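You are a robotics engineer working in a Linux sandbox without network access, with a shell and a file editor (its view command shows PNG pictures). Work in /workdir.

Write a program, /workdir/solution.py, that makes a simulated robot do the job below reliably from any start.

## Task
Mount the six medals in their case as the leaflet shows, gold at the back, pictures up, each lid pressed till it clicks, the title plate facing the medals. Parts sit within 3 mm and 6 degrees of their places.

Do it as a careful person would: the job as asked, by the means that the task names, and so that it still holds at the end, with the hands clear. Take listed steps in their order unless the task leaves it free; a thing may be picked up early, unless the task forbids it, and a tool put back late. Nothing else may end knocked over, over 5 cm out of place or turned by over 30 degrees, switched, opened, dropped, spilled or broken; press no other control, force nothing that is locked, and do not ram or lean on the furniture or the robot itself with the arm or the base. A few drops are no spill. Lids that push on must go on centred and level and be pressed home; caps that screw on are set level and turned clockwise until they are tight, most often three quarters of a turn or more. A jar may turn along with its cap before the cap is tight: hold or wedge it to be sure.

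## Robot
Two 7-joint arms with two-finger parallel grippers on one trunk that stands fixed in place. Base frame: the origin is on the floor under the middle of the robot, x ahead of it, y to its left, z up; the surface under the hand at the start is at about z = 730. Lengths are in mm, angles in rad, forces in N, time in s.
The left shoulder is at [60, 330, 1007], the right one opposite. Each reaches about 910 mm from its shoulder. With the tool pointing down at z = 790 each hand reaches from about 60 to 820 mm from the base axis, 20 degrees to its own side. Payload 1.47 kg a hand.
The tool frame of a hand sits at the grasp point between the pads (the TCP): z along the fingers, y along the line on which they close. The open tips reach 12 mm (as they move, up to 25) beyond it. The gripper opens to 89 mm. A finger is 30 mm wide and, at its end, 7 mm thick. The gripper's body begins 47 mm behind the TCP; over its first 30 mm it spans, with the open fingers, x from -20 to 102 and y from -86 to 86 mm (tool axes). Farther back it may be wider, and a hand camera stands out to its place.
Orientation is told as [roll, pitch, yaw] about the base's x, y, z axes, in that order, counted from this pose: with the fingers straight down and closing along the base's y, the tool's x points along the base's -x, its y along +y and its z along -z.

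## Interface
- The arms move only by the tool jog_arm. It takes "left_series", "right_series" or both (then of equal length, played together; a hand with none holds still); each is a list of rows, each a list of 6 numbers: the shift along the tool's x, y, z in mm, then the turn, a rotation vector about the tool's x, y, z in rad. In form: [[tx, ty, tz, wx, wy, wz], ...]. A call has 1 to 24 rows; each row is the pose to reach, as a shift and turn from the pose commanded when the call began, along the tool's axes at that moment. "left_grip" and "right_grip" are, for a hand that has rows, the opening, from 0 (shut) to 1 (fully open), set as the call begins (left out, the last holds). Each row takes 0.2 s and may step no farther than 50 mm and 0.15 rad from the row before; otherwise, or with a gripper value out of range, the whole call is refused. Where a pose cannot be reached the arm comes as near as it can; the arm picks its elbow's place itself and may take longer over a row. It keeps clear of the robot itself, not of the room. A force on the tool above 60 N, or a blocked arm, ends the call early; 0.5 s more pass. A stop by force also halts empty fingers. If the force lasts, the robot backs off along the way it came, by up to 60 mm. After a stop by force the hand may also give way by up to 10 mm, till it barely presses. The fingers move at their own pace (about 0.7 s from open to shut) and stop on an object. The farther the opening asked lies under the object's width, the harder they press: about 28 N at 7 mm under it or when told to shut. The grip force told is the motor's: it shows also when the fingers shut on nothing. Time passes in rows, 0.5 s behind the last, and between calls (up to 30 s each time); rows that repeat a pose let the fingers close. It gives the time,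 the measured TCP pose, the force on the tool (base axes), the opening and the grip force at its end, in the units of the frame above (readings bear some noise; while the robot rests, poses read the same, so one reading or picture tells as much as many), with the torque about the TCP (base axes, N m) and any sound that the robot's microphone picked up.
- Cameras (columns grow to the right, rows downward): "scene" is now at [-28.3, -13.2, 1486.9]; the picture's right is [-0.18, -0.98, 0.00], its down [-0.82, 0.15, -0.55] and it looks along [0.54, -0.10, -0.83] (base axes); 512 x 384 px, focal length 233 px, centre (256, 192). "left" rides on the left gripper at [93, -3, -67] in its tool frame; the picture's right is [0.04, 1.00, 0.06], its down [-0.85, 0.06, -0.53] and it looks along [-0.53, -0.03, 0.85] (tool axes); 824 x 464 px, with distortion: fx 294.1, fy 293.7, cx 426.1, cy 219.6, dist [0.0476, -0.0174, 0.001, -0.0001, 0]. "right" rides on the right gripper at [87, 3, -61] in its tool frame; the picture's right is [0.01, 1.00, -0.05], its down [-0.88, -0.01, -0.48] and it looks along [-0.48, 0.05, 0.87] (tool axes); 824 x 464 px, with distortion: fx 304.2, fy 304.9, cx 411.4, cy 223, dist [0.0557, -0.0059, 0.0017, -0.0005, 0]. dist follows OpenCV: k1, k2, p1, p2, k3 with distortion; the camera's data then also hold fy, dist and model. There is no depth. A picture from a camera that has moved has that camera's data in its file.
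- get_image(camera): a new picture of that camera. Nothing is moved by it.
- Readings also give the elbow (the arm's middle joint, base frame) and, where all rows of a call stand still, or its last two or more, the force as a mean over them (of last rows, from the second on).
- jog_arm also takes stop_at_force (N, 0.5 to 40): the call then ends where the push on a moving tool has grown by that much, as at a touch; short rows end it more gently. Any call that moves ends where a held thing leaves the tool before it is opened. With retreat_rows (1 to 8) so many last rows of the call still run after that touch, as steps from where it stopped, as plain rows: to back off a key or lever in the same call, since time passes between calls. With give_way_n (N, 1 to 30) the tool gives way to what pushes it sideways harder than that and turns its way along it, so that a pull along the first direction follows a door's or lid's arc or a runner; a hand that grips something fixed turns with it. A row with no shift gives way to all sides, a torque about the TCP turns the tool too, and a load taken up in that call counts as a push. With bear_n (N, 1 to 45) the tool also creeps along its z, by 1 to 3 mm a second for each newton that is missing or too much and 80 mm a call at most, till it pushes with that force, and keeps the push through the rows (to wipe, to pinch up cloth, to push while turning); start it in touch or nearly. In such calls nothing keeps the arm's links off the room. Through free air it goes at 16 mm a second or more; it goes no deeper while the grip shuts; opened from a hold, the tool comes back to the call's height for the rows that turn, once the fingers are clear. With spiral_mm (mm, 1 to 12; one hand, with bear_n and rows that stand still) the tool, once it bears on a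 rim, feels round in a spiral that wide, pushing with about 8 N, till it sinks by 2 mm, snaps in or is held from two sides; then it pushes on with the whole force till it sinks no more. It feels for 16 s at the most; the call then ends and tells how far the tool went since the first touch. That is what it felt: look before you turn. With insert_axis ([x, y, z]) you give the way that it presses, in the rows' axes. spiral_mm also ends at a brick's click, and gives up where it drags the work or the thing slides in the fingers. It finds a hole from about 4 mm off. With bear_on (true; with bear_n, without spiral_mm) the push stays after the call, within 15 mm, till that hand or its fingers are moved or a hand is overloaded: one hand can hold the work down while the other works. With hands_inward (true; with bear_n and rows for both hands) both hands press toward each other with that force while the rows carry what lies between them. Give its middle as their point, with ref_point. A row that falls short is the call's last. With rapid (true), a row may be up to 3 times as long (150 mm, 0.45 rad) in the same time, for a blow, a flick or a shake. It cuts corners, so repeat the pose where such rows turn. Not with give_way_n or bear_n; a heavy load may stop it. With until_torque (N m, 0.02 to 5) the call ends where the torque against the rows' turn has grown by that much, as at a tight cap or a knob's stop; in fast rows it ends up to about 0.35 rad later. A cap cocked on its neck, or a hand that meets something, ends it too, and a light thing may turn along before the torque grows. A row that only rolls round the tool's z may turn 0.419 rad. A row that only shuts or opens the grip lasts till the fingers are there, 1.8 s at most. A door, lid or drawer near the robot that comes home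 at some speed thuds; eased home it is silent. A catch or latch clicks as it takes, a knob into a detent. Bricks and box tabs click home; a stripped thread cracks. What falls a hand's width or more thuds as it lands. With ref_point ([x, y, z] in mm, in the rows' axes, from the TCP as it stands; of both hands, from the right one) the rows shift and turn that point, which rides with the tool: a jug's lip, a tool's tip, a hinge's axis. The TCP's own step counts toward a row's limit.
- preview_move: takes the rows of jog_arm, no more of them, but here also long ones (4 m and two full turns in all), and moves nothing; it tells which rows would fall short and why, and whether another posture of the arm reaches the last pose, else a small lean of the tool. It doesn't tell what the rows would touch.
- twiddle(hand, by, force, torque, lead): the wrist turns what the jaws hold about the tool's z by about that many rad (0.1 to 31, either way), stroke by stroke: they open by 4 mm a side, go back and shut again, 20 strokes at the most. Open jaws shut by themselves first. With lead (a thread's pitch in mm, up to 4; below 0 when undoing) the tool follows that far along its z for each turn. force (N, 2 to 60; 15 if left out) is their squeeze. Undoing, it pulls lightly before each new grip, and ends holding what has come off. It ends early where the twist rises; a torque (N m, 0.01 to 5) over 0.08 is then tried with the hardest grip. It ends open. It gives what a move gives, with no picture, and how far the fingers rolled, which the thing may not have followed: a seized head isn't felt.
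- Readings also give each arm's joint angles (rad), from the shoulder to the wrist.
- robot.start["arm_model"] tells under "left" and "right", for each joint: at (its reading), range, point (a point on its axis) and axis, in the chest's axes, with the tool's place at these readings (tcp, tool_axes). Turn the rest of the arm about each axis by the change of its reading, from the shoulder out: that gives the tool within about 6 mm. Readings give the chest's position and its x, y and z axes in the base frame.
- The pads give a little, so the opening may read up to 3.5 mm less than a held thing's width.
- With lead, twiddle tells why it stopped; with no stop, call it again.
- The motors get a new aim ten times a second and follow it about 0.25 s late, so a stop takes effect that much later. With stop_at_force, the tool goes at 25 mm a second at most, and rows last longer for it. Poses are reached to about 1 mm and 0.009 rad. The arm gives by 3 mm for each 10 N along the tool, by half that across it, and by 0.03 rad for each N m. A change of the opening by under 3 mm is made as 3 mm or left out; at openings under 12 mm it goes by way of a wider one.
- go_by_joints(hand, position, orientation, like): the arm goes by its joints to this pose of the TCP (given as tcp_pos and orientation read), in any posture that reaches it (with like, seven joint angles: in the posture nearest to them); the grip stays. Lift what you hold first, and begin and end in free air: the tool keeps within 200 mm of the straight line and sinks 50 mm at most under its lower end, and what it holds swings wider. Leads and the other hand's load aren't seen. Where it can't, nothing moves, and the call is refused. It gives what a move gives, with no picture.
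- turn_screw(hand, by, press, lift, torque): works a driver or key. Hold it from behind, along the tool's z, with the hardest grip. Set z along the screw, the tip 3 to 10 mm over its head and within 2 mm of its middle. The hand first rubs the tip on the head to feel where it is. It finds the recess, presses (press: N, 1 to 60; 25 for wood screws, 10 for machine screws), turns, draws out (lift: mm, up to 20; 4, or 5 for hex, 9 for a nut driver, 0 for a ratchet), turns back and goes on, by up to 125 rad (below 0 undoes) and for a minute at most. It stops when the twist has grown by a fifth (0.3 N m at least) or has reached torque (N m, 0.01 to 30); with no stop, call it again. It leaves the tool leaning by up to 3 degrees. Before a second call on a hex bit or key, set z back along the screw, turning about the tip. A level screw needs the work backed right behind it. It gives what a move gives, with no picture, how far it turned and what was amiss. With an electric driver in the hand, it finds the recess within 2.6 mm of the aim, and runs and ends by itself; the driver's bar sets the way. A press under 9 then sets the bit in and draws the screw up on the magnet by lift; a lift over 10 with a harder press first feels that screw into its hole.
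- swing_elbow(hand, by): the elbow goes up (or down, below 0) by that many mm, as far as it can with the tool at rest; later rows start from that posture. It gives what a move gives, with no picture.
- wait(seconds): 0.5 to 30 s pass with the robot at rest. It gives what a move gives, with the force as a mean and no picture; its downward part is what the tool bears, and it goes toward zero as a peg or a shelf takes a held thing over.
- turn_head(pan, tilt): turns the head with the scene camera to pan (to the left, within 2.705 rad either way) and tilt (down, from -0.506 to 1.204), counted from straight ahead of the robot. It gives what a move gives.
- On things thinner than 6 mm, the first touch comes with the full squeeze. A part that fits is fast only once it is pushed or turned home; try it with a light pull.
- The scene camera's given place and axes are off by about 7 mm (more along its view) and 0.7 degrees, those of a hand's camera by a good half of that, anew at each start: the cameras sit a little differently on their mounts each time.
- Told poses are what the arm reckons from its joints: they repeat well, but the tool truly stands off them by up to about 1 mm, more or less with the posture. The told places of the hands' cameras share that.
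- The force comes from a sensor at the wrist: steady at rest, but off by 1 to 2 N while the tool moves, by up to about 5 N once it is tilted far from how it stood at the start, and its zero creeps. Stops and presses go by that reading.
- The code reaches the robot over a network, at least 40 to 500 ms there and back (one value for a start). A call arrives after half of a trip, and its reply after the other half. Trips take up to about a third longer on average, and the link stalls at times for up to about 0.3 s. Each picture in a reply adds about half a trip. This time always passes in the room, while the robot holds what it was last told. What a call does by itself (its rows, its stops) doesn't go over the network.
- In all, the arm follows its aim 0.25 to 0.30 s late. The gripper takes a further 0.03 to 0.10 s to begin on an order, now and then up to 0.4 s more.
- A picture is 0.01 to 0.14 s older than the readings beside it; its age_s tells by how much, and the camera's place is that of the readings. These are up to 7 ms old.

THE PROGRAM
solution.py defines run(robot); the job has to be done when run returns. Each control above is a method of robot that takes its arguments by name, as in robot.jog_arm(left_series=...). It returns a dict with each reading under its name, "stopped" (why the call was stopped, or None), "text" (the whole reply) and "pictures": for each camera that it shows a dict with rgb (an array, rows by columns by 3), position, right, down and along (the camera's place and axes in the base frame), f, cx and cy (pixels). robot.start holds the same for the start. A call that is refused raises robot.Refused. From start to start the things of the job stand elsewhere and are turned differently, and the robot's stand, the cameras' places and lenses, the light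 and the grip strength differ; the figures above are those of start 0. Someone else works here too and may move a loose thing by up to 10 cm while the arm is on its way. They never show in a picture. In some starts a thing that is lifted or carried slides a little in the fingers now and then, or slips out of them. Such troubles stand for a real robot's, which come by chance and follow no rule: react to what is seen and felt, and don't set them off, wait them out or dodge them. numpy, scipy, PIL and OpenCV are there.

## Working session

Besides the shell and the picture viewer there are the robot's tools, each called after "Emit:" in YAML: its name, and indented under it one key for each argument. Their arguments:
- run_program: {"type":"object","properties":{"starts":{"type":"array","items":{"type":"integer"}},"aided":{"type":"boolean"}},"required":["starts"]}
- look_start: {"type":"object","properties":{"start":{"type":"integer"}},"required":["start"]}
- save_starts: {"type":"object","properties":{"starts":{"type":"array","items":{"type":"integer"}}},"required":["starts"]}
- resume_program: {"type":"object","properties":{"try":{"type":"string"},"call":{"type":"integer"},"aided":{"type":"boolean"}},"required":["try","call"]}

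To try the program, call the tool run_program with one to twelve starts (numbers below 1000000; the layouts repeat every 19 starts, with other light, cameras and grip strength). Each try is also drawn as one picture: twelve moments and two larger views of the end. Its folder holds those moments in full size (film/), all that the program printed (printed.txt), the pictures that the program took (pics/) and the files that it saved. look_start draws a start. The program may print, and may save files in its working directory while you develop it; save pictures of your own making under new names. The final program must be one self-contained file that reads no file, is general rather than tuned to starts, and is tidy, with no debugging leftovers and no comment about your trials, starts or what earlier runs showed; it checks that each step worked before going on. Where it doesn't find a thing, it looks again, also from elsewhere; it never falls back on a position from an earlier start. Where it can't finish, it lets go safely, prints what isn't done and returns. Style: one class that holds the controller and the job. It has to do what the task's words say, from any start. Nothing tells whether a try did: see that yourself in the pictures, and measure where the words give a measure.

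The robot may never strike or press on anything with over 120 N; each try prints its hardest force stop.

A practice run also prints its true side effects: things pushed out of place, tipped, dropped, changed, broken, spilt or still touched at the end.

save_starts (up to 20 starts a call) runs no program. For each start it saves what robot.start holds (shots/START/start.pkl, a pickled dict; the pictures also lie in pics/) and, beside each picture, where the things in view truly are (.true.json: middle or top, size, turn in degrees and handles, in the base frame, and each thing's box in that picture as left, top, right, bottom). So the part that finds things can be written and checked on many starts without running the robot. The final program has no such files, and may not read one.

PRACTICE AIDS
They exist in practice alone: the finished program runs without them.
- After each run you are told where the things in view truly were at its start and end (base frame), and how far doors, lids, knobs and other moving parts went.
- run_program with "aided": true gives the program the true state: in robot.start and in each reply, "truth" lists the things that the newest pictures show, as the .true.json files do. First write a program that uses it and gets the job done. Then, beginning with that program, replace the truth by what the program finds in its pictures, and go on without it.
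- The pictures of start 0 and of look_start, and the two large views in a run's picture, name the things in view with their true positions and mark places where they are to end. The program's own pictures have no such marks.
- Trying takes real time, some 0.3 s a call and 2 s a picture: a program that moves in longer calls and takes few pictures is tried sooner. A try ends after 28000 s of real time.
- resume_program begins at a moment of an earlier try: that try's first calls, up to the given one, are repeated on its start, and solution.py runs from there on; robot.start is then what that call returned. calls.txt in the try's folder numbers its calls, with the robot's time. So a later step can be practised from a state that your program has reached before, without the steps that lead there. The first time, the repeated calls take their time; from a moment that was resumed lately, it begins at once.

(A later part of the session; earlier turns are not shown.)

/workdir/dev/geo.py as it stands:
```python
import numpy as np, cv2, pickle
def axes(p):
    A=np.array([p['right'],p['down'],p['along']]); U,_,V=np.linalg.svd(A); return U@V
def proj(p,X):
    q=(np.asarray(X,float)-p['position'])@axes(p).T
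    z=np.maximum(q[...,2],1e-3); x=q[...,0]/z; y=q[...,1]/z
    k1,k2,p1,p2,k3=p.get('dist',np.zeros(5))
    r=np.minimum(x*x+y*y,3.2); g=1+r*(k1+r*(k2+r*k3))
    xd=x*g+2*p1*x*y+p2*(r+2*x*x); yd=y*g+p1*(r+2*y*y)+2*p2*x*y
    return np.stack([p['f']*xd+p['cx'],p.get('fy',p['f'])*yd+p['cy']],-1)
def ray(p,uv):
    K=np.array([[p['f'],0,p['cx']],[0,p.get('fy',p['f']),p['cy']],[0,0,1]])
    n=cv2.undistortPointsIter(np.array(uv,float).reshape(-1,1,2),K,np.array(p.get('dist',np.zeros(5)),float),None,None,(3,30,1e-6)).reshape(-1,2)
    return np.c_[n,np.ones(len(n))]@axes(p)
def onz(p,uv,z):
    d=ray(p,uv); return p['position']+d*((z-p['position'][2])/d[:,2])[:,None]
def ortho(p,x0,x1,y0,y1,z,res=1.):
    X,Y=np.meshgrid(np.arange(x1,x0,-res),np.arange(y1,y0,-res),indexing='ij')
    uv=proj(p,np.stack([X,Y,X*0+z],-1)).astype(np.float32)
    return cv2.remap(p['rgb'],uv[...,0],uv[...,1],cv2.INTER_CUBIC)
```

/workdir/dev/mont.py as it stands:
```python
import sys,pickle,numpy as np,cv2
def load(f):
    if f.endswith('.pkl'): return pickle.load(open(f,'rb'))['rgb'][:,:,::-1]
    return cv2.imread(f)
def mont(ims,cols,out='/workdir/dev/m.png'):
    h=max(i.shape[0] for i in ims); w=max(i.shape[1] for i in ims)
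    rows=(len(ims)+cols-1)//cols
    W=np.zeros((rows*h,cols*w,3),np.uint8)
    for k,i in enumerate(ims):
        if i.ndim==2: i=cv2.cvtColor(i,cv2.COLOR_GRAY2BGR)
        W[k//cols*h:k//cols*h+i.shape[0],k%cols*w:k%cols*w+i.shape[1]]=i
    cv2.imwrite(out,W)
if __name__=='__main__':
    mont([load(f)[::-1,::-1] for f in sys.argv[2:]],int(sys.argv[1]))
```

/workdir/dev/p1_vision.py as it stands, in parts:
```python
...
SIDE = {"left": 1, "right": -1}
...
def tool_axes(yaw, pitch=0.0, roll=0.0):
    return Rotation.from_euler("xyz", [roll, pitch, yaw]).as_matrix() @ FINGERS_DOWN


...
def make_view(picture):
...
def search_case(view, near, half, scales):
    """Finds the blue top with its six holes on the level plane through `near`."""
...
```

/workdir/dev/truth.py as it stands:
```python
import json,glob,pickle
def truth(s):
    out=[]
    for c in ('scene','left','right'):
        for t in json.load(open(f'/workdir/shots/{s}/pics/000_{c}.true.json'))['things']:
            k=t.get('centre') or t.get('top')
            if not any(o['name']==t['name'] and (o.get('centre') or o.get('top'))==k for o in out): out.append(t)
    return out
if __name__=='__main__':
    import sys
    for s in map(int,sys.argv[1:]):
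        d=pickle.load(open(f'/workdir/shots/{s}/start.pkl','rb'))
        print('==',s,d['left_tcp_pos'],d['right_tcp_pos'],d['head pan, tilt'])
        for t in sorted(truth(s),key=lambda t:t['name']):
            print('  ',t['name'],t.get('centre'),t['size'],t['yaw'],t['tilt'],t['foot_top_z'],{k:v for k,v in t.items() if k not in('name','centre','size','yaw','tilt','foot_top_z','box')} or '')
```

View /workdir/start0/pics/000_left.png

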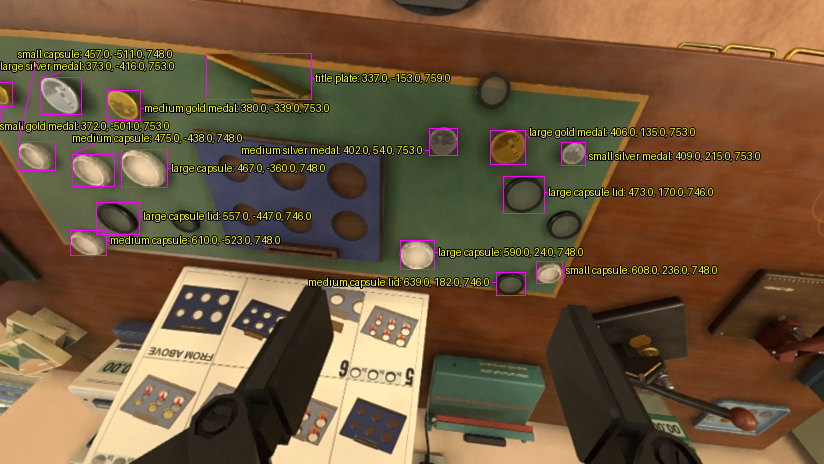

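```bash
cd /workdir && ls runs/005_start1 runs/004_start0 runs/003_start0; python3 dev/mont.py 2 runs/005_start1/left_survey.pkl runs/005_start1/right_survey.pkl runs/005_start1/left_case0.pkl runs/005_start1/left_case2.pkl runs/005_start1/left_touch.pkl runs/005_start1/left_case4.pkl; cat dev/ba.py; cat dev/t2.py dev/t3.py
```

```text
runs/003_start0:
calls.txt
caps.pkl
case.pkl
case2.pkl
film
film.png
leaf0.pkl
leaf1.pkl
leaf2.pkl
leaf3.pkl
leaf4.pkl
lid.pkl
lid2.pkl
medal.pkl
medal2.pkl
pics
plate.pkl
plate2.pkl
plate3.pkl
printed.txt
scene.pkl
solution.py

runs/004_start0:
calls.txt
drag.pkl
film
film.png
g0.pkl
g1.pkl
g2.pkl
g3.pkl
hole.pkl
pics
printed.txt
solution.py
top.pkl
top2.pkl
w0.pkl
w15.pkl
w27.pkl
w35.pkl
w42.pkl
w53.pkl
w70.pkl
w89.pkl

runs/005_start1:
calls.txt
film
film.png
left_case0.pkl
left_case1.pkl
left_case2.pkl
left_case3.pkl
left_case4.pkl
left_case5.pkl
left_case6.pkl
left_large-capsule_0_a.pkl
left_large-capsule_0_b.pkl
left_large-capsule_2_a.pkl
left_large-capsule_2_b.pkl
left_large-silver-medal_3_a.pkl
left_large-silver-medal_3_b.pkl
left_medium-capsule_4_a.pkl
left_medium-capsule_4_b.pkl
left_medium-capsule_6_a.pkl
left_medium-capsule_6_b.pkl
left_medium-silver-medal_7_a.pkl
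left_medium-silver-medal_7_b.pkl
left_small-silver-medal_11_a.pkl
left_small-silver-medal_11_b.pkl
left_survey.pkl
left_touch.pkl
pics
printed.txt
right_case0.pkl
right_case1.pkl
right_case2.pkl
right_case3.pkl
right_case4.pkl
right_case5.pkl
right_case6.pkl
right_large-capsule-lid_13_a.pkl
right_large-capsule-lid_13_b.pkl
right_large-capsule-lid_14_a.pkl
right_large-capsule-lid_14_b.pkl
right_large-gold-medal_1_a.pkl
right_large-gold-medal_1_b.pkl
right_medium-capsule-lid_15_a.pkl
right_medium-capsule-lid_15_b.pkl
right_medium-gold-medal_5_a.pkl
right_medium-gold-medal_5_b.pkl
right_small-capsule_10_a.pkl
right_small-capsule_10_b.pkl
right_small-gold-medal_9_a.pkl
right_small-gold-medal_9_b.pkl
right_survey.pkl
right_touch.pkl
scene.pkl
solution.py
import numpy as np, cv2, pickle, glob, sys
from geo import *
from scipy.spatial.transform import Rotation as Rot
from scipy.optimize import least_squares
from scipy.ndimage import gaussian_filter1d
def corr(p,d):
    A=axes(p); q=dict(p); q['position']=p['position']+A.T@d[:3]
    A=Rot.from_rotvec(d[3:]/100).as_matrix().T@A; q['right'],q['down'],q['along']=A; return q
def edges(p,X,N,R,feat=None):
    uv=proj(p,X); T=N; t=proj(p,X+T*.1)-uv; t/=np.linalg.norm(t,axis=1)[:,None]+1e-12; n=np.c_[t[:,1],-t[:,0]]
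    s=np.arange(-R-2,R+2.01,.25); S=(uv[:,None]+s[None,:,None]*n[:,None]).astype(np.float32)
    img=p['rgb'].astype(np.float32)
    pr=sum(cv2.remap(img,S[...,0]+k*t[:,:1].astype(np.float32),S[...,1]+k*t[:,1:].astype(np.float32),cv2.INTER_CUBIC) for k in(-1,0,1))/3
    g=np.linalg.norm(gaussian_filter1d(pr,2.5,axis=1,order=1),axis=2)*4
    sc=g*np.exp(-.5*(s/R)**2); pk=(g>=np.roll(g,1,1))&(g>np.roll(g,-1,1))&(abs(s)<=R)
    i=(sc*pk).argmax(1).clip(1,len(s)-2); k=np.arange(len(X)); a,b,c=g[k,i-1],g[k,i],g[k,i+1]
    o=s[i]+.25*.5*(a-c)/(a-2*b+c-1e-9)
    ok=pk[k,i]&(b>3)&(uv[:,0]>R+3)&(uv[:,0]<821-R)&(uv[:,1]>R+3)&(uv[:,1]<461-R)
    return uv+o[:,None]*n,n,ok
def circle(c,r,z,n=48):
    a=np.arange(n)*2*np.pi/n; d=np.c_[np.cos(a),np.sin(a),0*a]
    return np.r_[c,z]+r*d,np.c_[-d[:,1],d[:,0],0*a],d
def line(a,b,n):
    a,b=np.array(a,float),np.array(b,float); t=(np.arange(n)+.5)/n
    return a+t[:,None]*(b-a),np.tile((b-a)/np.linalg.norm(b-a),(n,1))
def casemodel(q):
    X=[];T=[];D=[];K=[]
    for u in(q['u0'],q['u1']):
        for j in range(3):
            for k,z in((0,0),(1,-q['dep'])):
                x,t,d=circle([u,q[f'v{j}']],q[f'R{j}'],z); X+=[x];T+=[t];D+=[d];K+=[np.full(len(x),k)]
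    a,b=q['a'],q['b']; C=[(a,b,0),(-a,b,0),(-a,-b,0),(a,-b,0)]
    for i in range(4):
        x,t=line(C[i],C[(i+1)%4],40); X+=[x];T+=[t];D+=[np.c_[-t[:,1],t[:,0],t[:,2]]];K+=[np.full(40,2)]
    R=Rot.from_euler('z',q['yaw']/100).as_matrix()
    return np.vstack(X)@R.T+[q['x'],q['y'],q['z']],np.vstack(T)@R.T,np.vstack(D)@R.T,np.hstack(K)
def caseinit(p,z):
    x0,x1,y0,y1=350,900,-400,400
    o=ortho(p,x0,x1,y0,y1,z).astype(float); m=((o[...,2]>o[...,1]*1.1)&(o[...,2]>o[...,0]*1.1)&(o[...,2]>30)).astype(np.uint8)
    m=cv2.morphologyEx(m,cv2.MORPH_OPEN,np.ones((5,5)))
    c=max(cv2.findContours(m,0,1)[0],key=cv2.contourArea); r=cv2.minAreaRect(c)
    return x1-r[0][1],y1-r[0][0],-np.radians((r[2]+45)%90-45)
def solve(run,z,names,free=False):
    V={n:pickle.load(open(f'../runs/{run}/{n}.pkl','rb')) for n in names}
    x,y,yaw=caseinit(V[names[0]],z)
    q=dict(x=x,y=y,z=z,yaw=yaw*100,u0=-48,u1=26,v0=76,v1=0,v2=-76,R0=27,R1=23.5,R2=19.5,dep=4.6,a=88,b=119)
    for h in'lr':
        for i in range(6): q[f'{h}{i}']=0
    for n in names:
        for i in range(6): q[f'{n}_{i}']=0
    keys=list(q); q0=dict(q)
    def view(q,n): return corr(V[n],np.array([q[f'{n[0]}{i}']+q[f'{n}_{i}'] for i in range(6)]))
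    for R in(14,12,10,8,6,4,3,2,1.5):
        X,T,D,K=casemodel(q); obs={}
        for n in names:
            v=view(q,n); f=((v['position']-X)*D).sum(1)/np.linalg.norm(v['position']-X,axis=1)
            uv,nn,ok=edges(v,X,T,R); obs[n]=uv,nn,ok&np.where(K==1,f<-.25,np.where(K==0,(f>0.05)|((f<-.3)&(R<3)),f>0.05))
        def res(x):
            q=dict(zip(keys,x)); X=casemodel(q)[0]
            r=[((proj(view(q,n),X[ok])-uv[ok])*nn[ok]).sum(1) for n,(uv,nn,ok) in obs.items()]
            r=np.hstack(r); c=R/5; r=np.sign(r)*c*np.sqrt(np.log1p((r/c)**2))
            return np.r_[r,[q[k]*((2 if k[-1] in '012' else 6) if R<4 else 30) for k in keys if '_' in k],[(q[k]-q0[k])*(30 if R>7 else 0) for k in keys[4:15]]]
        s=least_squares(res,[q[k] for k in keys],max_nfev=6); q=dict(zip(keys,s.x))
    print(run,'rms',np.sqrt(np.mean(s.fun**2)).round(3),{k:round(float(v),2) for k,v in q.items() if '_' not in k})
    print('  per-view sd',np.std([[q[f'{n}_{i}'] for i in range(6)] for n in names],axis=0).round(2))
    pickle.dump(q,open(f'cal_{run}.pkl','wb'))
    ims=[]
    for n in names[1:8:2]:
        im=np.ascontiguousarray(V[n]['rgb'][:,:,::-1]); uv,nn,ok=obs[n]
        for u in proj(view(q,n),casemodel(q)[0][ok]): im[int(round(u[1])),int(round(u[0]))]=(0,255,255)
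        ims.append(im)
    from mont import mont; mont(ims,2)
if __name__=='__main__':
    names=[f'{h}_case{i}' for h in('right','left') for i in range(7)]
    for run,z in(('005_start1',759),('005_start9',765),('005_start16',754)): solve(run,z,names)
from t1 import *
F={0:[],1:[],2:[]}
for run,st in(('005_start1',1),('005_start9',9),('005_start16',16)):
    q=pickle.load(open(f'cal_{run}.pkl','rb')); s=q['b']/120
    for f in sorted(glob.glob(f'../runs/{run}/*medal*_a.pkl')):
        n=f.split('/')[-1][:-6]; name=n.split('_')[1].replace('-',' '); t=[t for t in truth(st) if t['name']==name][0]
        size=SIZES.index(name.split()[0]); kind=name.split()[1]
        v=loadv(run,n+'_a')
        r=fit(disc_model(kind,size,s),[v],[*t['centre'],0,0],[5,5,2,0,0],[(kind,8),(kind,4),(kind,2),(kind,1.5)])
        g=level_grid(r.values[:3]+UP*1.92*s,(1,1),1/48.,np.radians(t['yaw']+90)); c=g[48,48].copy(); g=(g-c)*MEDAL_RADIUS[size]*s+c
        F[size].append(sample(v.rgb,project(v,g),cv2.INTER_CUBIC)); print(st,name,(r.values[:3]-t['centre']).round(1),round(r.score,2))
pickle.dump(F,open('faces.pkl','wb'))
mont([cv2.resize(np.clip(i[:,:,::-1],0,255).astype(np.uint8),(240,240)) for k in F for i in F[k]],6)
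from t1 import *
F=pickle.load(open('faces.pkl','rb')); out=[];ims=[]
yy,xx=np.mgrid[-48:49,-48:49]/48.; rr=np.hypot(xx,yy)
hp=lambda a:a-cv2.GaussianBlur(a,(0,0),4)
for k in F:
    L=[np.log((f[...,0]+f[...,1]).clip(0)/2+8).astype(np.float32) for f in F[k]]
    ref=L[2]; A=[]
    for l in L:
        W=np.eye(2,3,dtype=np.float32); _,W=cv2.findTransformECC(hp(ref)*(rr<.9).astype(np.float32),hp(l),W,cv2.MOTION_TRANSLATION,(3,100,1e-6),(rr<.8).astype(np.uint8),5)
        a=cv2.warpAffine(l,W,(97,97),flags=cv2.INTER_CUBIC+cv2.WARP_INVERSE_MAP,borderMode=cv2.BORDER_REPLICATE); A.append(a-a[rr<.75].mean())
    a=np.median(A,0)
    d=cv2.GaussianBlur(a,(0,0),.8)-cv2.GaussianBlur(a,(0,0),2); big=cv2.resize(d,None,fx=5,fy=5,interpolation=cv2.INTER_CUBIC)
    pk=np.argwhere((-big==maximum_filter(-big,21))&(big<-.03)); pk=((pk-2)/5-48)/48; pk=pk[abs(np.linalg.norm(pk,axis=1)-.9)<.05]
    r=least_squares(lambda c:np.linalg.norm(pk-c[:2],axis=1)-c[2],[0,0,.9],loss='cauchy',f_scale=.005); print(k,len(pk),r.x,np.median(abs(r.fun)))
    n=28; g=(np.arange(n)-(n-1)/2)*1.6/n; X,Y=np.meshgrid(g,g)
    t=cv2.remap(cv2.GaussianBlur(a.astype(np.float32),(0,0),.8),((X+r.x[1])*48+48).astype(np.float32),((Y+r.x[0])*48+48).astype(np.float32),cv2.INTER_LINEAR)
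    m=np.hypot(X,Y)<.785; lo,hi=np.percentile(t[m],[1,99]); q=np.clip((t-lo)/(hi-lo)*5,0,5).round().astype(int)
    out.append([''.join('#*+-:.'[q[i,j]] if m[i,j] else ' ' for j in range(n)) for i in range(n)])
s='\n'.join('  '.join(r).rstrip() for r in zip(*out)); print(s); open('pictures.txt','w').write(s)
```

View /workdir/dev/m.png

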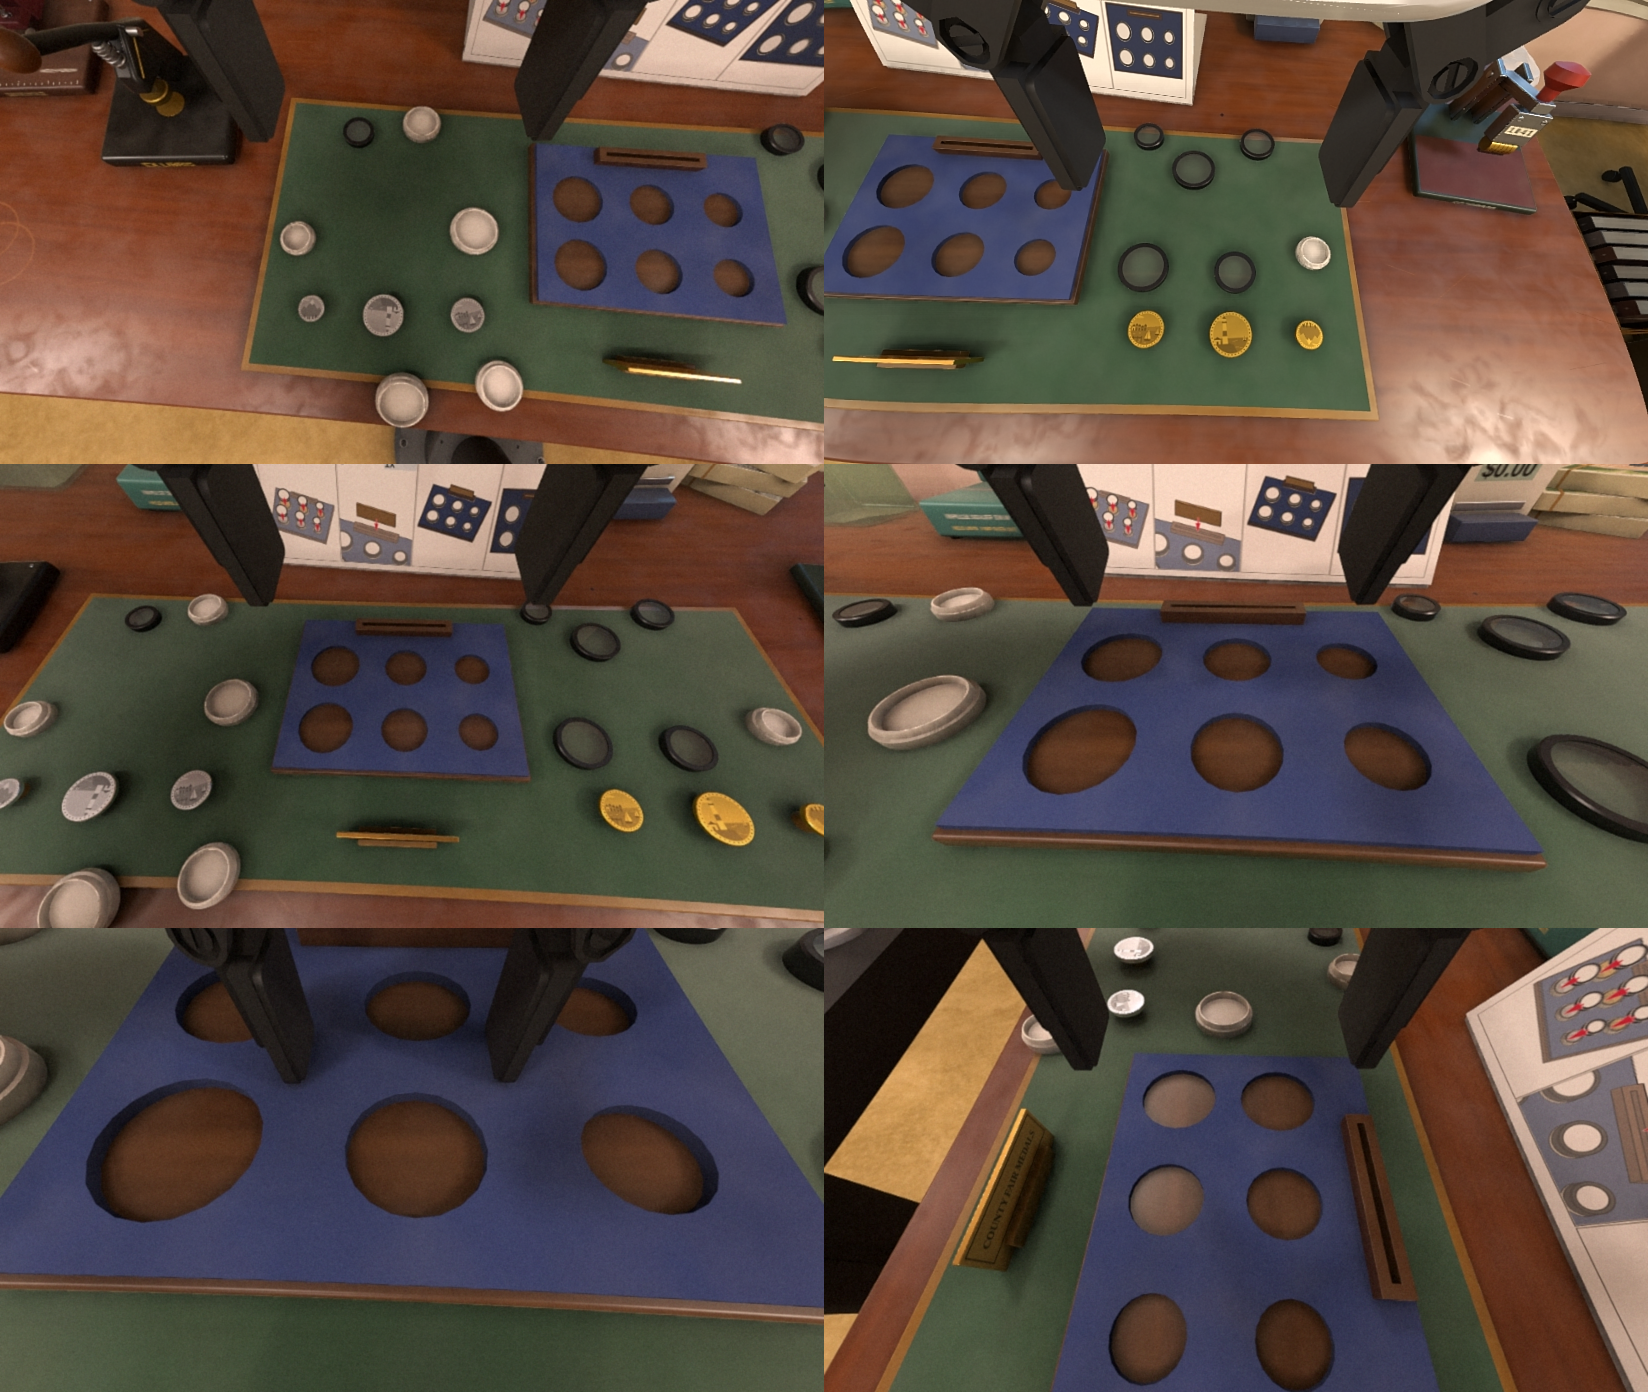

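Emit:
save_starts:
  starts: [28,47,66,85,27,46,25,44,32,20]

```text
shots/28: start.pkl, pics/000_scene.true.json, pics/000_right.true.json, pics/000_left.true.json
shots/47: start.pkl, pics/000_scene.true.json, pics/000_right.true.json, pics/000_left.true.json
shots/66: start.pkl, pics/000_scene.true.json, pics/000_right.true.json, pics/000_left.true.json
shots/85: start.pkl, pics/000_scene.true.json, pics/000_right.true.json, pics/000_left.true.json
shots/27: start.pkl, pics/000_scene.true.json, pics/000_right.true.json, pics/000_left.true.json
shots/46: start.pkl, pics/000_scene.true.json, pics/000_right.true.json, pics/000_left.true.json
shots/25: start.pkl, pics/000_scene.true.json, pics/000_right.true.json, pics/000_left.true.json
shots/44: start.pkl, pics/000_scene.true.json, pics/000_right.true.json, pics/000_left.true.json
shots/32: start.pkl, pics/000_scene.true.json, pics/000_right.true.json, pics/000_left.true.json
shots/20: start.pkl, pics/000_scene.true.json, pics/000_right.true.json, pics/000_left.true.json
```

```bash
cd /workdir && df -h . | tail -1; ls runs/005_start1/pics | head -6; du -sh runs/005_start1/pics; head -c 700 runs/005_start1/pics/$(ls runs/005_start1/pics | grep json | sed -n 5p); echo; head -5 runs/005_start1/calls.txt | cut -c1-250; cd dev; cat > t4.py <<'E'
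from t1 import *
import os
for s in sorted(map(int,os.listdir('../shots')),key=lambda s:(s%19,s)):
    d=pickle.load(open(f'../shots/{s}/start.pkl','rb')); T=truth(s)
    z=np.median([t['centre'][2] for t in T if 'medal' in t['name']])+7
    c=search_case(make_view(d['pictures']['scene']),[600,0,z],(300,350),[1.])
    pl=[t for t in T if 'plate' in t['name']]
    far=max(min(np.hypot(t['centre'][0]-60,t['centre'][1]-y) for y in(330,-330)) for t in T if 'centre' in t)
    print(s%19,s,None if c is None else c[:4].round(2),pl and (pl[0]['centre'],pl[0]['yaw'],pl[0]['tilt']),round(far),[t['tilt'] for t in T if t['tilt']>3])
print(d['arm_model']['left']['range'],d['arm_model']['left']['axis'][0],d['arm_model']['right']['axis'][0])
E
python3 t4.py
```

```text
/dev/vda        252G  1.8G   80G   3% /
000_left.json
000_left.png
000_right.json
000_right.png
000_scene.json
000_scene.png
24M	runs/005_start1/pics
{"position": [470.3, 255.2, 1062.9], "right": [-0.0564, 0.9984, -0.0048], "down": [0.9761, 0.0562, 0.21], "along": [0.21, 0.0071, -0.9777], "f": 279.2, "cx": 427.0, "cy": 227.7, "fy": 279.5, "dist": [0.0214, -0.0006, 0.0001, -0.0011, 0], "model": "radial", "age_s": 0.037}
1 2.0 s go_by_joints
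2 4.5 s go_by_joints
3 4.7 s get_image
4 7.5 s jog_arm
5 7.8 s get_image
0 0 [ 5.025e+02 -1.575e+02  7.600e+02 -6.000e-02] ([337.0, -153.0, 759.0], 69.0, 0) 612 []
0 19 [ 4.925e+02 -1.375e+02  7.600e+02 -6.000e-02] ([337.0, -153.0, 759.0], 69.0, 0) 612 []
1 1 [ 5.625e+02 -2.500e+01  7.590e+02 -6.000e-02] ([412.0, -10.0, 759.0], 88.0, 0) 627 [18]
1 20 [ 5.675e+02 -7.500e+00  7.590e+02 -6.000e-02] ([412.0, -10.0, 759.0], 88.0, 0) 627 [18]
2 2 [5.150e+02 1.075e+02 7.560e+02 6.000e-02] ([377.0, 101.0, 755.0], 94.0, 0) 631 []
3 3 [ 5.675e+02  2.500e+01  7.490e+02 -2.000e-02] ([407.0, 41.0, 748.0], 83.0, 0) 593 []
4 4 [6.550e+02 1.125e+02 7.640e+02 6.000e-02] ([516.0, 105.0, 764.0], 89.0, 0) 737 []
5 5 [ 5.80e+02 -3.00e+01  7.52e+02 -6.00e-02] ([452.0, -21.0, 751.0], 88.0, 0) 671 []
6 6 [ 6.125e+02 -5.000e+00  7.670e+02 -2.000e-02] ([462.0, 27.0, 767.0], 93.0, 0) 712 [16]
6 25 [ 6.20e+02 -7.50e+00  7.67e+02 -2.00e-02] ([462.0, 27.0, 767.0], 93.0, 0) 712 [16]
6 44 [6.25e+02 7.50e+00 7.67e+02 2.00e-02] ([462.0, 27.0, 767.0], 93.0, 0) 712 [16]
7 7 [ 5.55e+02  1.00e+01  7.62e+02 -2.00e-02] ([397.0, 7.0, 762.0], 85.0, 0) 594 []
8 8 [ 6.85e+02 -8.75e+01  7.57e+02 -1.00e-01] ([534.0, -80.0, 757.0], 85.0, 0) 773 []
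8 27 [ 6.825e+02 -8.250e+01  7.570e+02 -1.000e-01] ([534.0, -80.0, 757.0], 85.0, 0) 773 []
8 46 [ 6.80e+02 -8.25e+01  7.57e+02 -6.00e-02] ([534.0, -80.0, 757.0], 85.0, 0) 773 []
9 9 [ 7.125e+02 -3.250e+01  7.650e+02  1.000e-01] ([564.0, -34.0, 765.0], 101.0, 0) 798 []
9 28 [ 7.075e+02 -4.000e+01  7.650e+02  1.000e-01] ([564.0, -34.0, 765.0], 101.0, 0) 798 []
9 47 [ 7.00e+02 -4.00e+01  7.65e+02  1.00e-01] ([564.0, -34.0, 765.0], 101.0, 0) 798 []
9 66 [ 7.025e+02 -4.750e+01  7.650e+02  1.000e-01] ([564.0, -34.0, 765.0], 101.0, 0) 798 []
9 85 [ 6.925e+02 -3.750e+01  7.650e+02  1.000e-01] ([564.0, -34.0, 765.0], 101.0, 0) 798 []
10 10 [ 6.40e+02  5.00e+01  7.54e+02 -2.00e-02] ([485.0, 76.0, 753.0], 72.0, 0) 715 []
11 11 [ 6.40e+02  7.50e+00  7.54e+02 -2.00e-02] ([485.0, -18.0, 754.0], 91.0, 0) 733 [22]
12 12 [5.25e+02 8.25e+01 7.65e+02 6.00e-02] ([393.0, 75.0, 765.0], 93.0, 0) 618 []
13 13 [ 6.275e+02 -1.175e+02  7.550e+02 -6.000e-02] ([470.0, -124.0, 754.0], 102.0, 0) 745 [19]
13 32 [ 6.40e+02 -1.25e+02  7.55e+02 -2.00e-02] ([470.0, -124.0, 754.0], 102.0, 0) 745 [19]
14 14 [ 6.80e+02 -2.50e+00  7.68e+02  1.00e-01] ([511.0, -29.0, 767.0], 106.0, 0) 785 [21]
15 15 [5.725e+02 1.025e+02 7.600e+02 1.000e-01] ([429.0, 94.0, 760.0], 93.0, 0) 662 [25]
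16 16 [ 6.725e+02 -1.000e+02  7.550e+02 -6.000e-02] ([527.0, -96.0, 754.0], 88.0, 0) 723 [36]
17 17 [ 5.90e+02 -4.75e+01  7.65e+02  2.00e-02] ([431.0, -41.0, 765.0], 75.0, 0) 692 [19]
18 18 [ 5.725e+02 -1.250e+01  7.570e+02  2.000e-02] ([442.0, -15.0, 756.0], 90.0, 0) 647 []
[[-3.05433, 3.05433], [-2.02458, 2.05949], [-3.05433, 3.05433], [-0.05236, 3.15905], [-3.05433, 3.05433], [-1.65806, 3.10669], [-3.05433, 3.05433]] [0.0, 0.0, -1.0] [0.0, 0.0, 1.0]
```

```bash
cd /workdir/dev; cat > t5.py <<'E'
from t1 import *
import os,collections
N=collections.defaultdict(list)
for s in sorted(map(int,os.listdir('../shots'))):
    for t in truth(s):
        if not any(k in t['name'] for k in('medal','capsule','plate')): N[t['name']].append((s,t.get('centre') or t.get('top'),t['size']))
for k,v in N.items(): print(k,len(v),v[:2])
M=[]
for s in sorted(map(int,os.listdir('../shots'))):
    d=pickle.load(open(f'../shots/{s}/start.pkl','rb'))
    for h in SIDE:
        p=d['pictures'][h]; o=d[h+'_orientation']; R=tool_axes(o[2],o[1],o[0]); a=R.T@p['along']
        M.append([*(R.T@(p['position']-d[h+'_tcp_pos'])),np.degrees(np.arctan2(-a[0],a[2])),p['f'],d[h+'_joint angles'][6],*d[h+'_tcp_pos'][::2]])
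print(np.percentile(M,[0,10,50,90,100],axis=0).round(1))
E
python3 t5.py; python3 mont.py 4 ../shots/{2,3,4,6,8,10,12,13,14,15,17,18}/pics/000_scene.png; python3 -c "
import cv2; cv2.imwrite('m.png',cv2.imread('m.png')[::-1,::-1])"
```

```text
[[ 8.1900e+01 -5.8000e+00 -6.8400e+01  2.6600e+01  2.6050e+02 -2.7000e+00
   3.4150e+02  9.8370e+02]
 [ 8.4300e+01 -3.9000e+00 -6.7400e+01  2.7400e+01  2.6920e+02 -2.6000e+00
   3.6890e+02  9.9670e+02]
 [ 8.8100e+01 -1.0000e-01 -6.5300e+01  3.1000e+01  2.9740e+02 -2.5000e+00
   4.3440e+02  1.0358e+03]
 [ 9.2500e+01  4.9000e+00 -6.2800e+01  3.5200e+01  3.3100e+02 -1.8000e+00
   4.7160e+02  1.0837e+03]
 [ 9.4700e+01  6.2000e+00 -6.1800e+01  3.6200e+01  3.5540e+02  2.9000e+00
   5.2490e+02  1.0921e+03]]
```

View /workdir/dev/m.png

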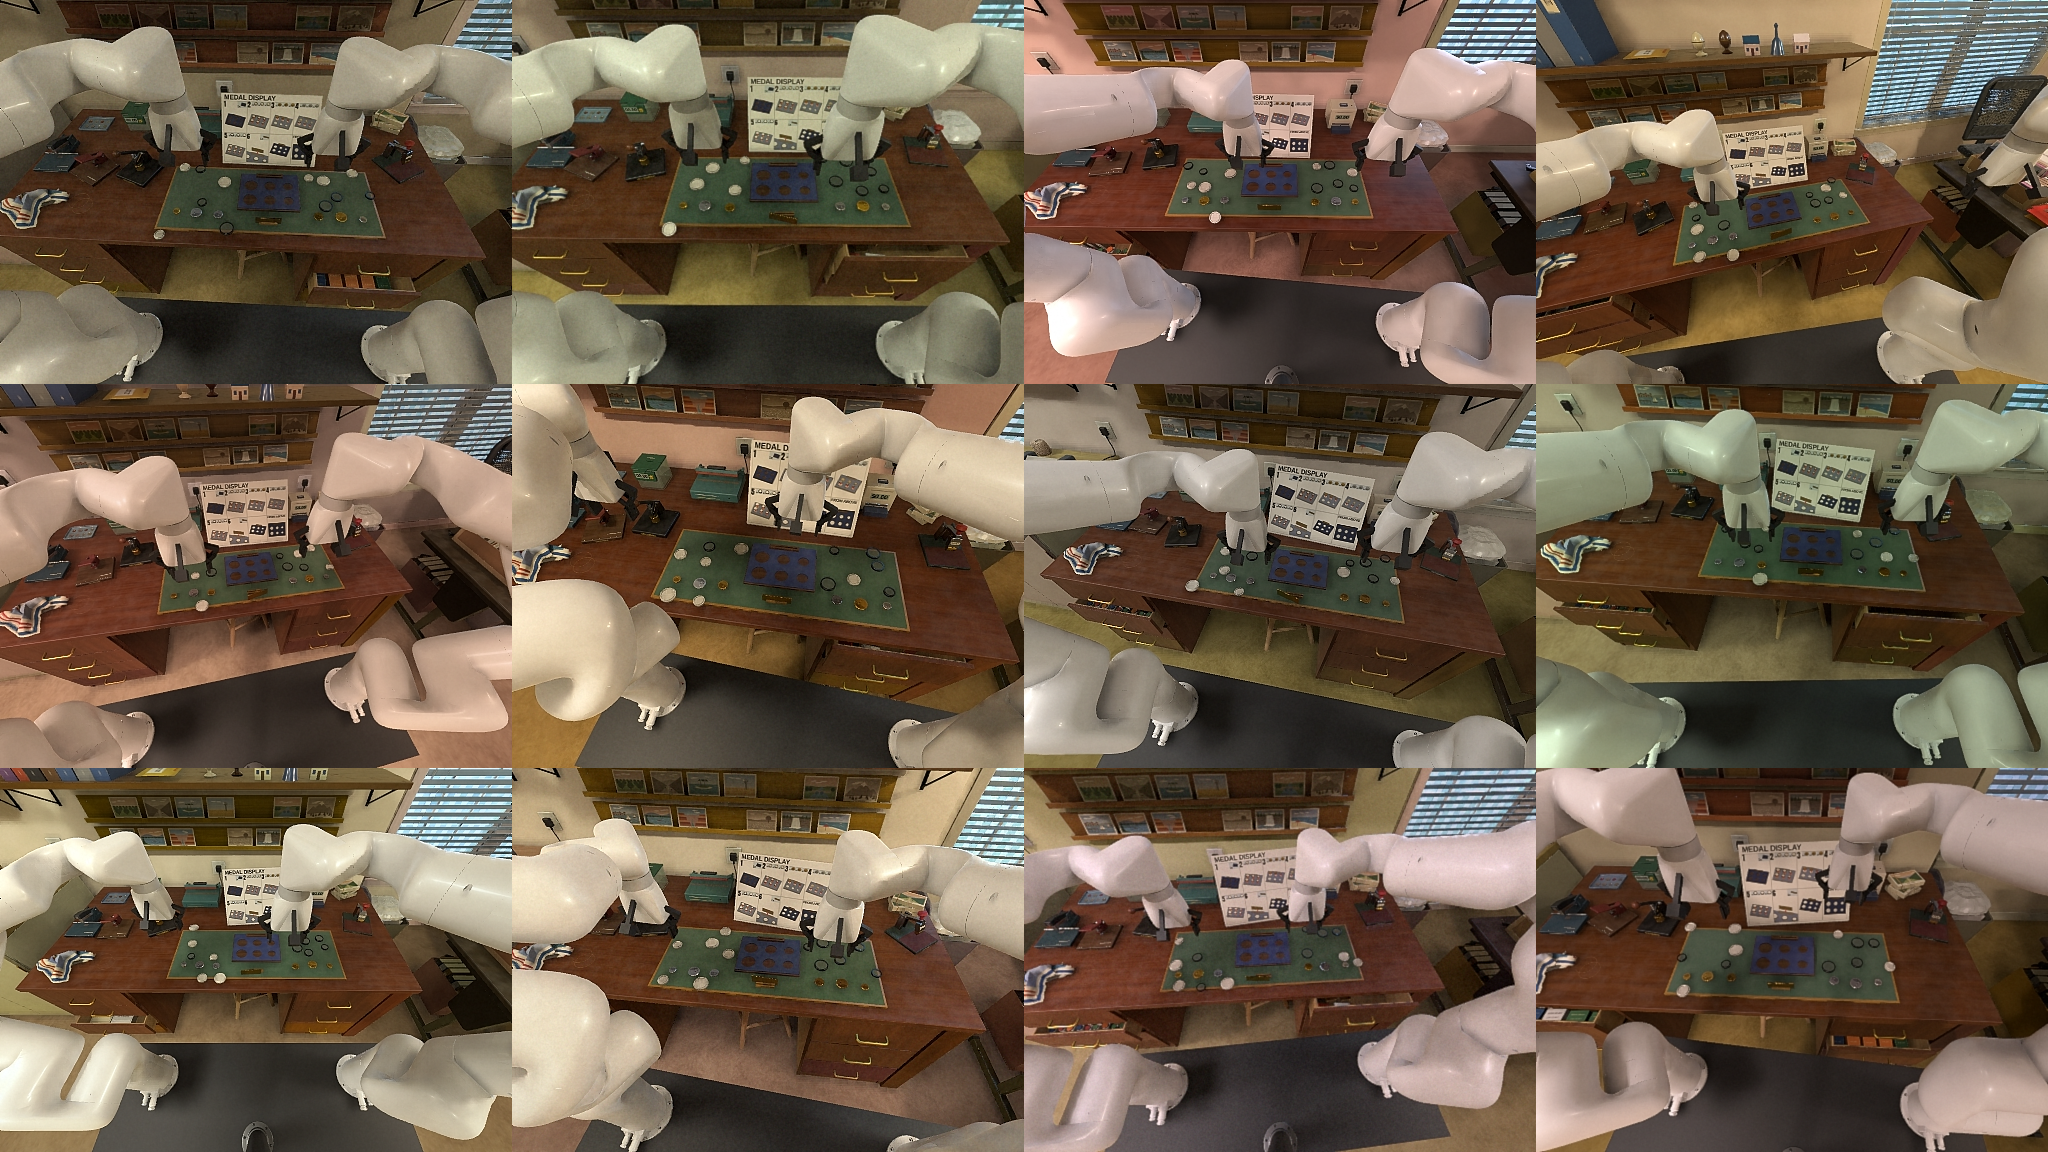

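```bash
cd /workdir; grep -h touch runs/005_*/printed.txt | cut -c1-260; grep -v '^stopped' runs/004_start0/printed.txt | cut -c1-230 | sed -n 1,45p
```

```text
touch t 32.3 cmd [550.6 -12.7 777.9] pos [550.6, -12.7, 777.9] [0.002, 0.003, 0.0] F [-0.2, 0.3, 0.7] T [-0.02, -0.02, 0.0] w 70.0 0.0 stopped in row 10 (left hand): the force on the tool changed by as much as was asked; the commanded pose now lies on the row'
touch t 102.5 cmd [550.8 -13.7 778. ] pos [550.8, -13.7, 778.0] [0.001, 0.002, -0.005] F [-0.4, -0.1, 0.3] T [-0.01, -0.06, -0.01] w 70.0 0.3 stopped in row 8 (right hand): the force on the tool changed by as much as was asked; the commanded pose now lies on t
touch t 18.8 cmd [607.5 -40.3 897.5] pos [607.5, -40.3, 897.5] [-0.021, -0.035, 0.125] F [0.0, 0.1, 0.2] T [-0.01, -0.01, -0.01] w 70.0 0.1 None None
touch t 76.4 cmd [664.6 -98.  773. ] pos [664.6, -98.0, 773.0] [0.0, 0.0, -0.004] F [-0.3, -0.3, 0.6] T [0.04, -0.03, 0.01] w 70.0 0.2 stopped in row 11 (right hand): the force on the tool changed by as much as was asked; the commanded pose now lies on the row
touch t 25.7 cmd [670.3 -42.4 837.2] pos [670.3, -42.4, 837.2] [-0.031, -0.287, 0.119] F [-0.2, 0.0, 0.2] T [0.01, -0.01, 0.01] w 70.1 0.0 None None
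touch t 97.2 cmd [688.8 -51.1 783.9] pos [688.8, -51.1, 783.9] [0.004, 0.002, -0.005] F [0.0, 0.0, 0.5] T [0.03, -0.03, 0.0] w 70.1 0.1 stopped in row 10 (right hand): the force on the tool changed by as much as was asked; the commanded pose now lies on the ro
g0 cmd [462.  -27.6 955.8] meas [446.6 -95.9 955.2] [0.189, -0.742, 1.086] [1.998, -2.021, -1.197, 2.452, -1.497, 1.391, -3.063] 7.8
g2 cmd [ 468.7 -166.5 1031.8] meas [ 441.5 -117.3  975.3] [0.192, -0.735, 1.072] [1.976, -2.019, -1.119, 2.457, -1.428, 1.447, -3.06] 14.1
w0 t 23.5 cmd [545. 110. 775.] pos [534.8, 125.1, 774.7] [0.0, -0.002, 0.166] F [-0.1, -0.1, -0.3] T [0.01, -0.02, 0.01] w 0.0 23.0 None None
 touch t 26.5 cmd [535.2 125.  767.1] pos [535.2, 125.0, 767.1] [0.002, 0.0, 0.166] F [-0.4, 0.2, 0.1] T [-0.01, -0.04, 0.0] w 0.0 22.9 stopped in row 10 (left hand): the force on the tool changed by as much as was asked; the comm
time: 26.5
left_tcp_pos: [535.2, 125.0, 767.1]
left_orientation: [0.002, 0.0, 0.166]
left_force: [-0.4, 0.2, 0.1]
left_torque: [-0.01, -0.04, 0.0]
left_grip_width: 0.0
left_gripper_force: 22.9
left_joint angles: [-0.728, 1.702, 1.669, 1.939, -1.66, 1.709, -1.777]
left_elbow: [312.1, 485.1, 973.8]
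right_tcp_pos: [307.7, -255.1, 939.4]
right_orientation: [-0.209, 0.143, -0.365]
right_force: [0.1, 0.9, -0.2]
right_torque: [-0.14, 0.02, 0.02]
right_grip_width: 88.8
right_gripper_force: 0.1
right_joint angles: [1.7, -1.152, -1.004, 2.482, -0.749, 1.768, -1.623]
right_elbow: [137.2, -578.1, 1151.9]
left joints allow a turn about the tool's z of: [1.222, -4.887]
chest position: [-0.0, 0.1, 1007.1]
chest axes: [[1.0, 0.0, 0.0], [0.0, 1.0, 0.0], [0.0, 0.0, 1.0]]
head pan, tilt: [-0.176, 0.988]
 wait t 27.7 cmd [535.2 125.  767.1] pos [535.2, 125.0, 767.1] [0.0, -0.002, 0.166] F [-0.3, 0.0, -0.3] T [0.02, -0.04, 0.0] w 0.0 22.6 None None
  deeper t 29.3 cmd [535.2 125.  766.1] pos [535.2, 125.0, 767.1] [0.0, 0.0, 0.166] F [-0.5, 0.4, 2.1] T [-0.01, -0.01, 0.0] w 0.0 23.1 None None
  deeper t 30.8 cmd [535.2 125.  765.1] pos [535.2, 125.0, 767.1] [0.0, 0.0, 0.166] F [-1.1, 0.7, 4.0] T [0.02, 0.01, 0.0] w 0.0 21.7 None None
  deeper t 32.4 cmd [535.2 125.  764.1] pos [535.3, 125.0, 767.1] [0.0, 0.0, 0.166] F [-1.9, 1.2, 5.8] T [0.03, 0.02, 0.01] w 0.0 22.2 None None
w15 t 34.1 cmd [545. 110. 775.] pos [544.5, 110.3, 774.6] [-0.002, 0.002, 0.0] F [-0.4, 0.1, -0.4] T [-0.01, -0.07, 0.0] w 14.8 0.1 None None
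 touch t 37.1 cmd [544.6 110.5 767.9] pos [544.6, 110.5, 767.9] [0.0, 0.002, 0.0] F [-0.2, 0.0, 0.5] T [-0.01, -0.06, 0.01] w 14.8 0.1 stopped in row 10 (left hand): the force on the tool changed by as much as was asked; the comma
 wait t 38.3 cmd [544.6 110.5 767.9] pos [544.6, 110.5, 767.9] [-0.002, 0.002, 0.0] F [-0.4, -0.1, 0.0] T [0.02, -0.05, 0.01] w 14.8 0.1 None None
w27 t 39.8 cmd [545. 110. 775.] pos [545.3, 109.2, 775.2] [-0.002, 0.002, 0.0] F [-0.1, 0.2, -0.5] T [-0.03, 0.0, 0.01] w 26.6 0.1 None None
 touch t 42.5 cmd [545.2 109.2 767.7] pos [545.2, 109.2, 767.7] [0.0, 0.002, 0.0] F [-0.2, 0.1, 0.2] T [-0.02, -0.07, 0.0] w 26.6 0.1 stopped in row 9 (left hand): the force on the tool changed by as much as was asked; the command
 wait t 43.7 cmd [545.2 109.2 767.7] pos [545.2, 109.2, 767.7] [-0.002, 0.002, 0.0] F [-0.3, 0.0, -0.1] T [-0.01, -0.05, 0.01] w 26.6 0.1 None None
w35 t 45.3 cmd [545. 110. 775.] pos [545.3, 110.5, 775.2] [-0.002, -0.005, 0.0] F [0.0, 0.0, -0.4] T [-0.01, -0.01, 0.01] w 34.8 0.1 None None
 touch t 48.3 cmd [545.3 110.  767.3] pos [545.3, 110.0, 767.3] [-0.002, -0.005, 0.0] F [-0.3, -0.1, 0.1] T [0.01, -0.02, 0.01] w 34.8 0.0 stopped in row 10 (left hand): the force on the tool changed by as much as was asked; the c
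 wait t 49.5 cmd [545.3 110.  767.3] pos [545.3, 110.0, 767.3] [-0.002, -0.005, 0.0] F [-0.4, 0.0, -0.1] T [0.0, -0.03, 0.02] w 34.8 0.0 None None
w42 t 51.0 cmd [545. 110. 775.] pos [544.9, 110.2, 775.1] [0.0, 0.004, 0.0] F [-0.2, 0.0, -0.3] T [-0.01, -0.03, 0.01] w 42.2 0.0 None None
 touch t 54.0 cmd [544.6 109.8 766.6] pos [544.6, 109.8, 766.6] [0.0, 0.004, 0.0] F [-0.5, 0.0, 0.2] T [0.0, -0.07, 0.0] w 42.2 0.1 stopped in row 10 (left hand): the force on the tool changed by as much as was asked; the commande
 wait t 55.2 cmd [544.6 109.8 766.6] pos [544.5, 109.7, 766.6] [0.0, 0.004, 0.0] F [-0.2, 0.1, -0.1] T [0.0, -0.03, 0.0] w 42.2 0.1 None None
  deeper t 56.8 cmd [544.6 109.8 765.6] pos [544.5, 109.7, 766.6] [-0.002, 0.002, 0.0] F [-0.5, 0.1, 2.3] T [-0.02, -0.06, -0.01] w 42.2 0.1 None None
  deeper t 58.3 cmd [544.6 109.8 764.6] pos [544.5, 109.8, 766.6] [-0.002, 0.0, 0.0] F [-1.0, -1.0, 3.8] T [0.02, -0.07, 0.03] w 42.2 0.1 None None
  deeper t 59.9 cmd [544.6 109.8 763.6] pos [544.5, 109.6, 766.5] [0.0, 0.0, 0.0] F [-1.9, 1.0, 5.6] T [0.0, -0.1, 0.02] w 42.2 0.3 None None
w53 t 61.4 cmd [545. 110. 775.] pos [545.3, 110.2, 775.2] [0.0, 0.0, 0.0] F [-0.3, 0.1, -0.3] T [-0.02, -0.04, 0.01] w 53.3 0.1 None None
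```

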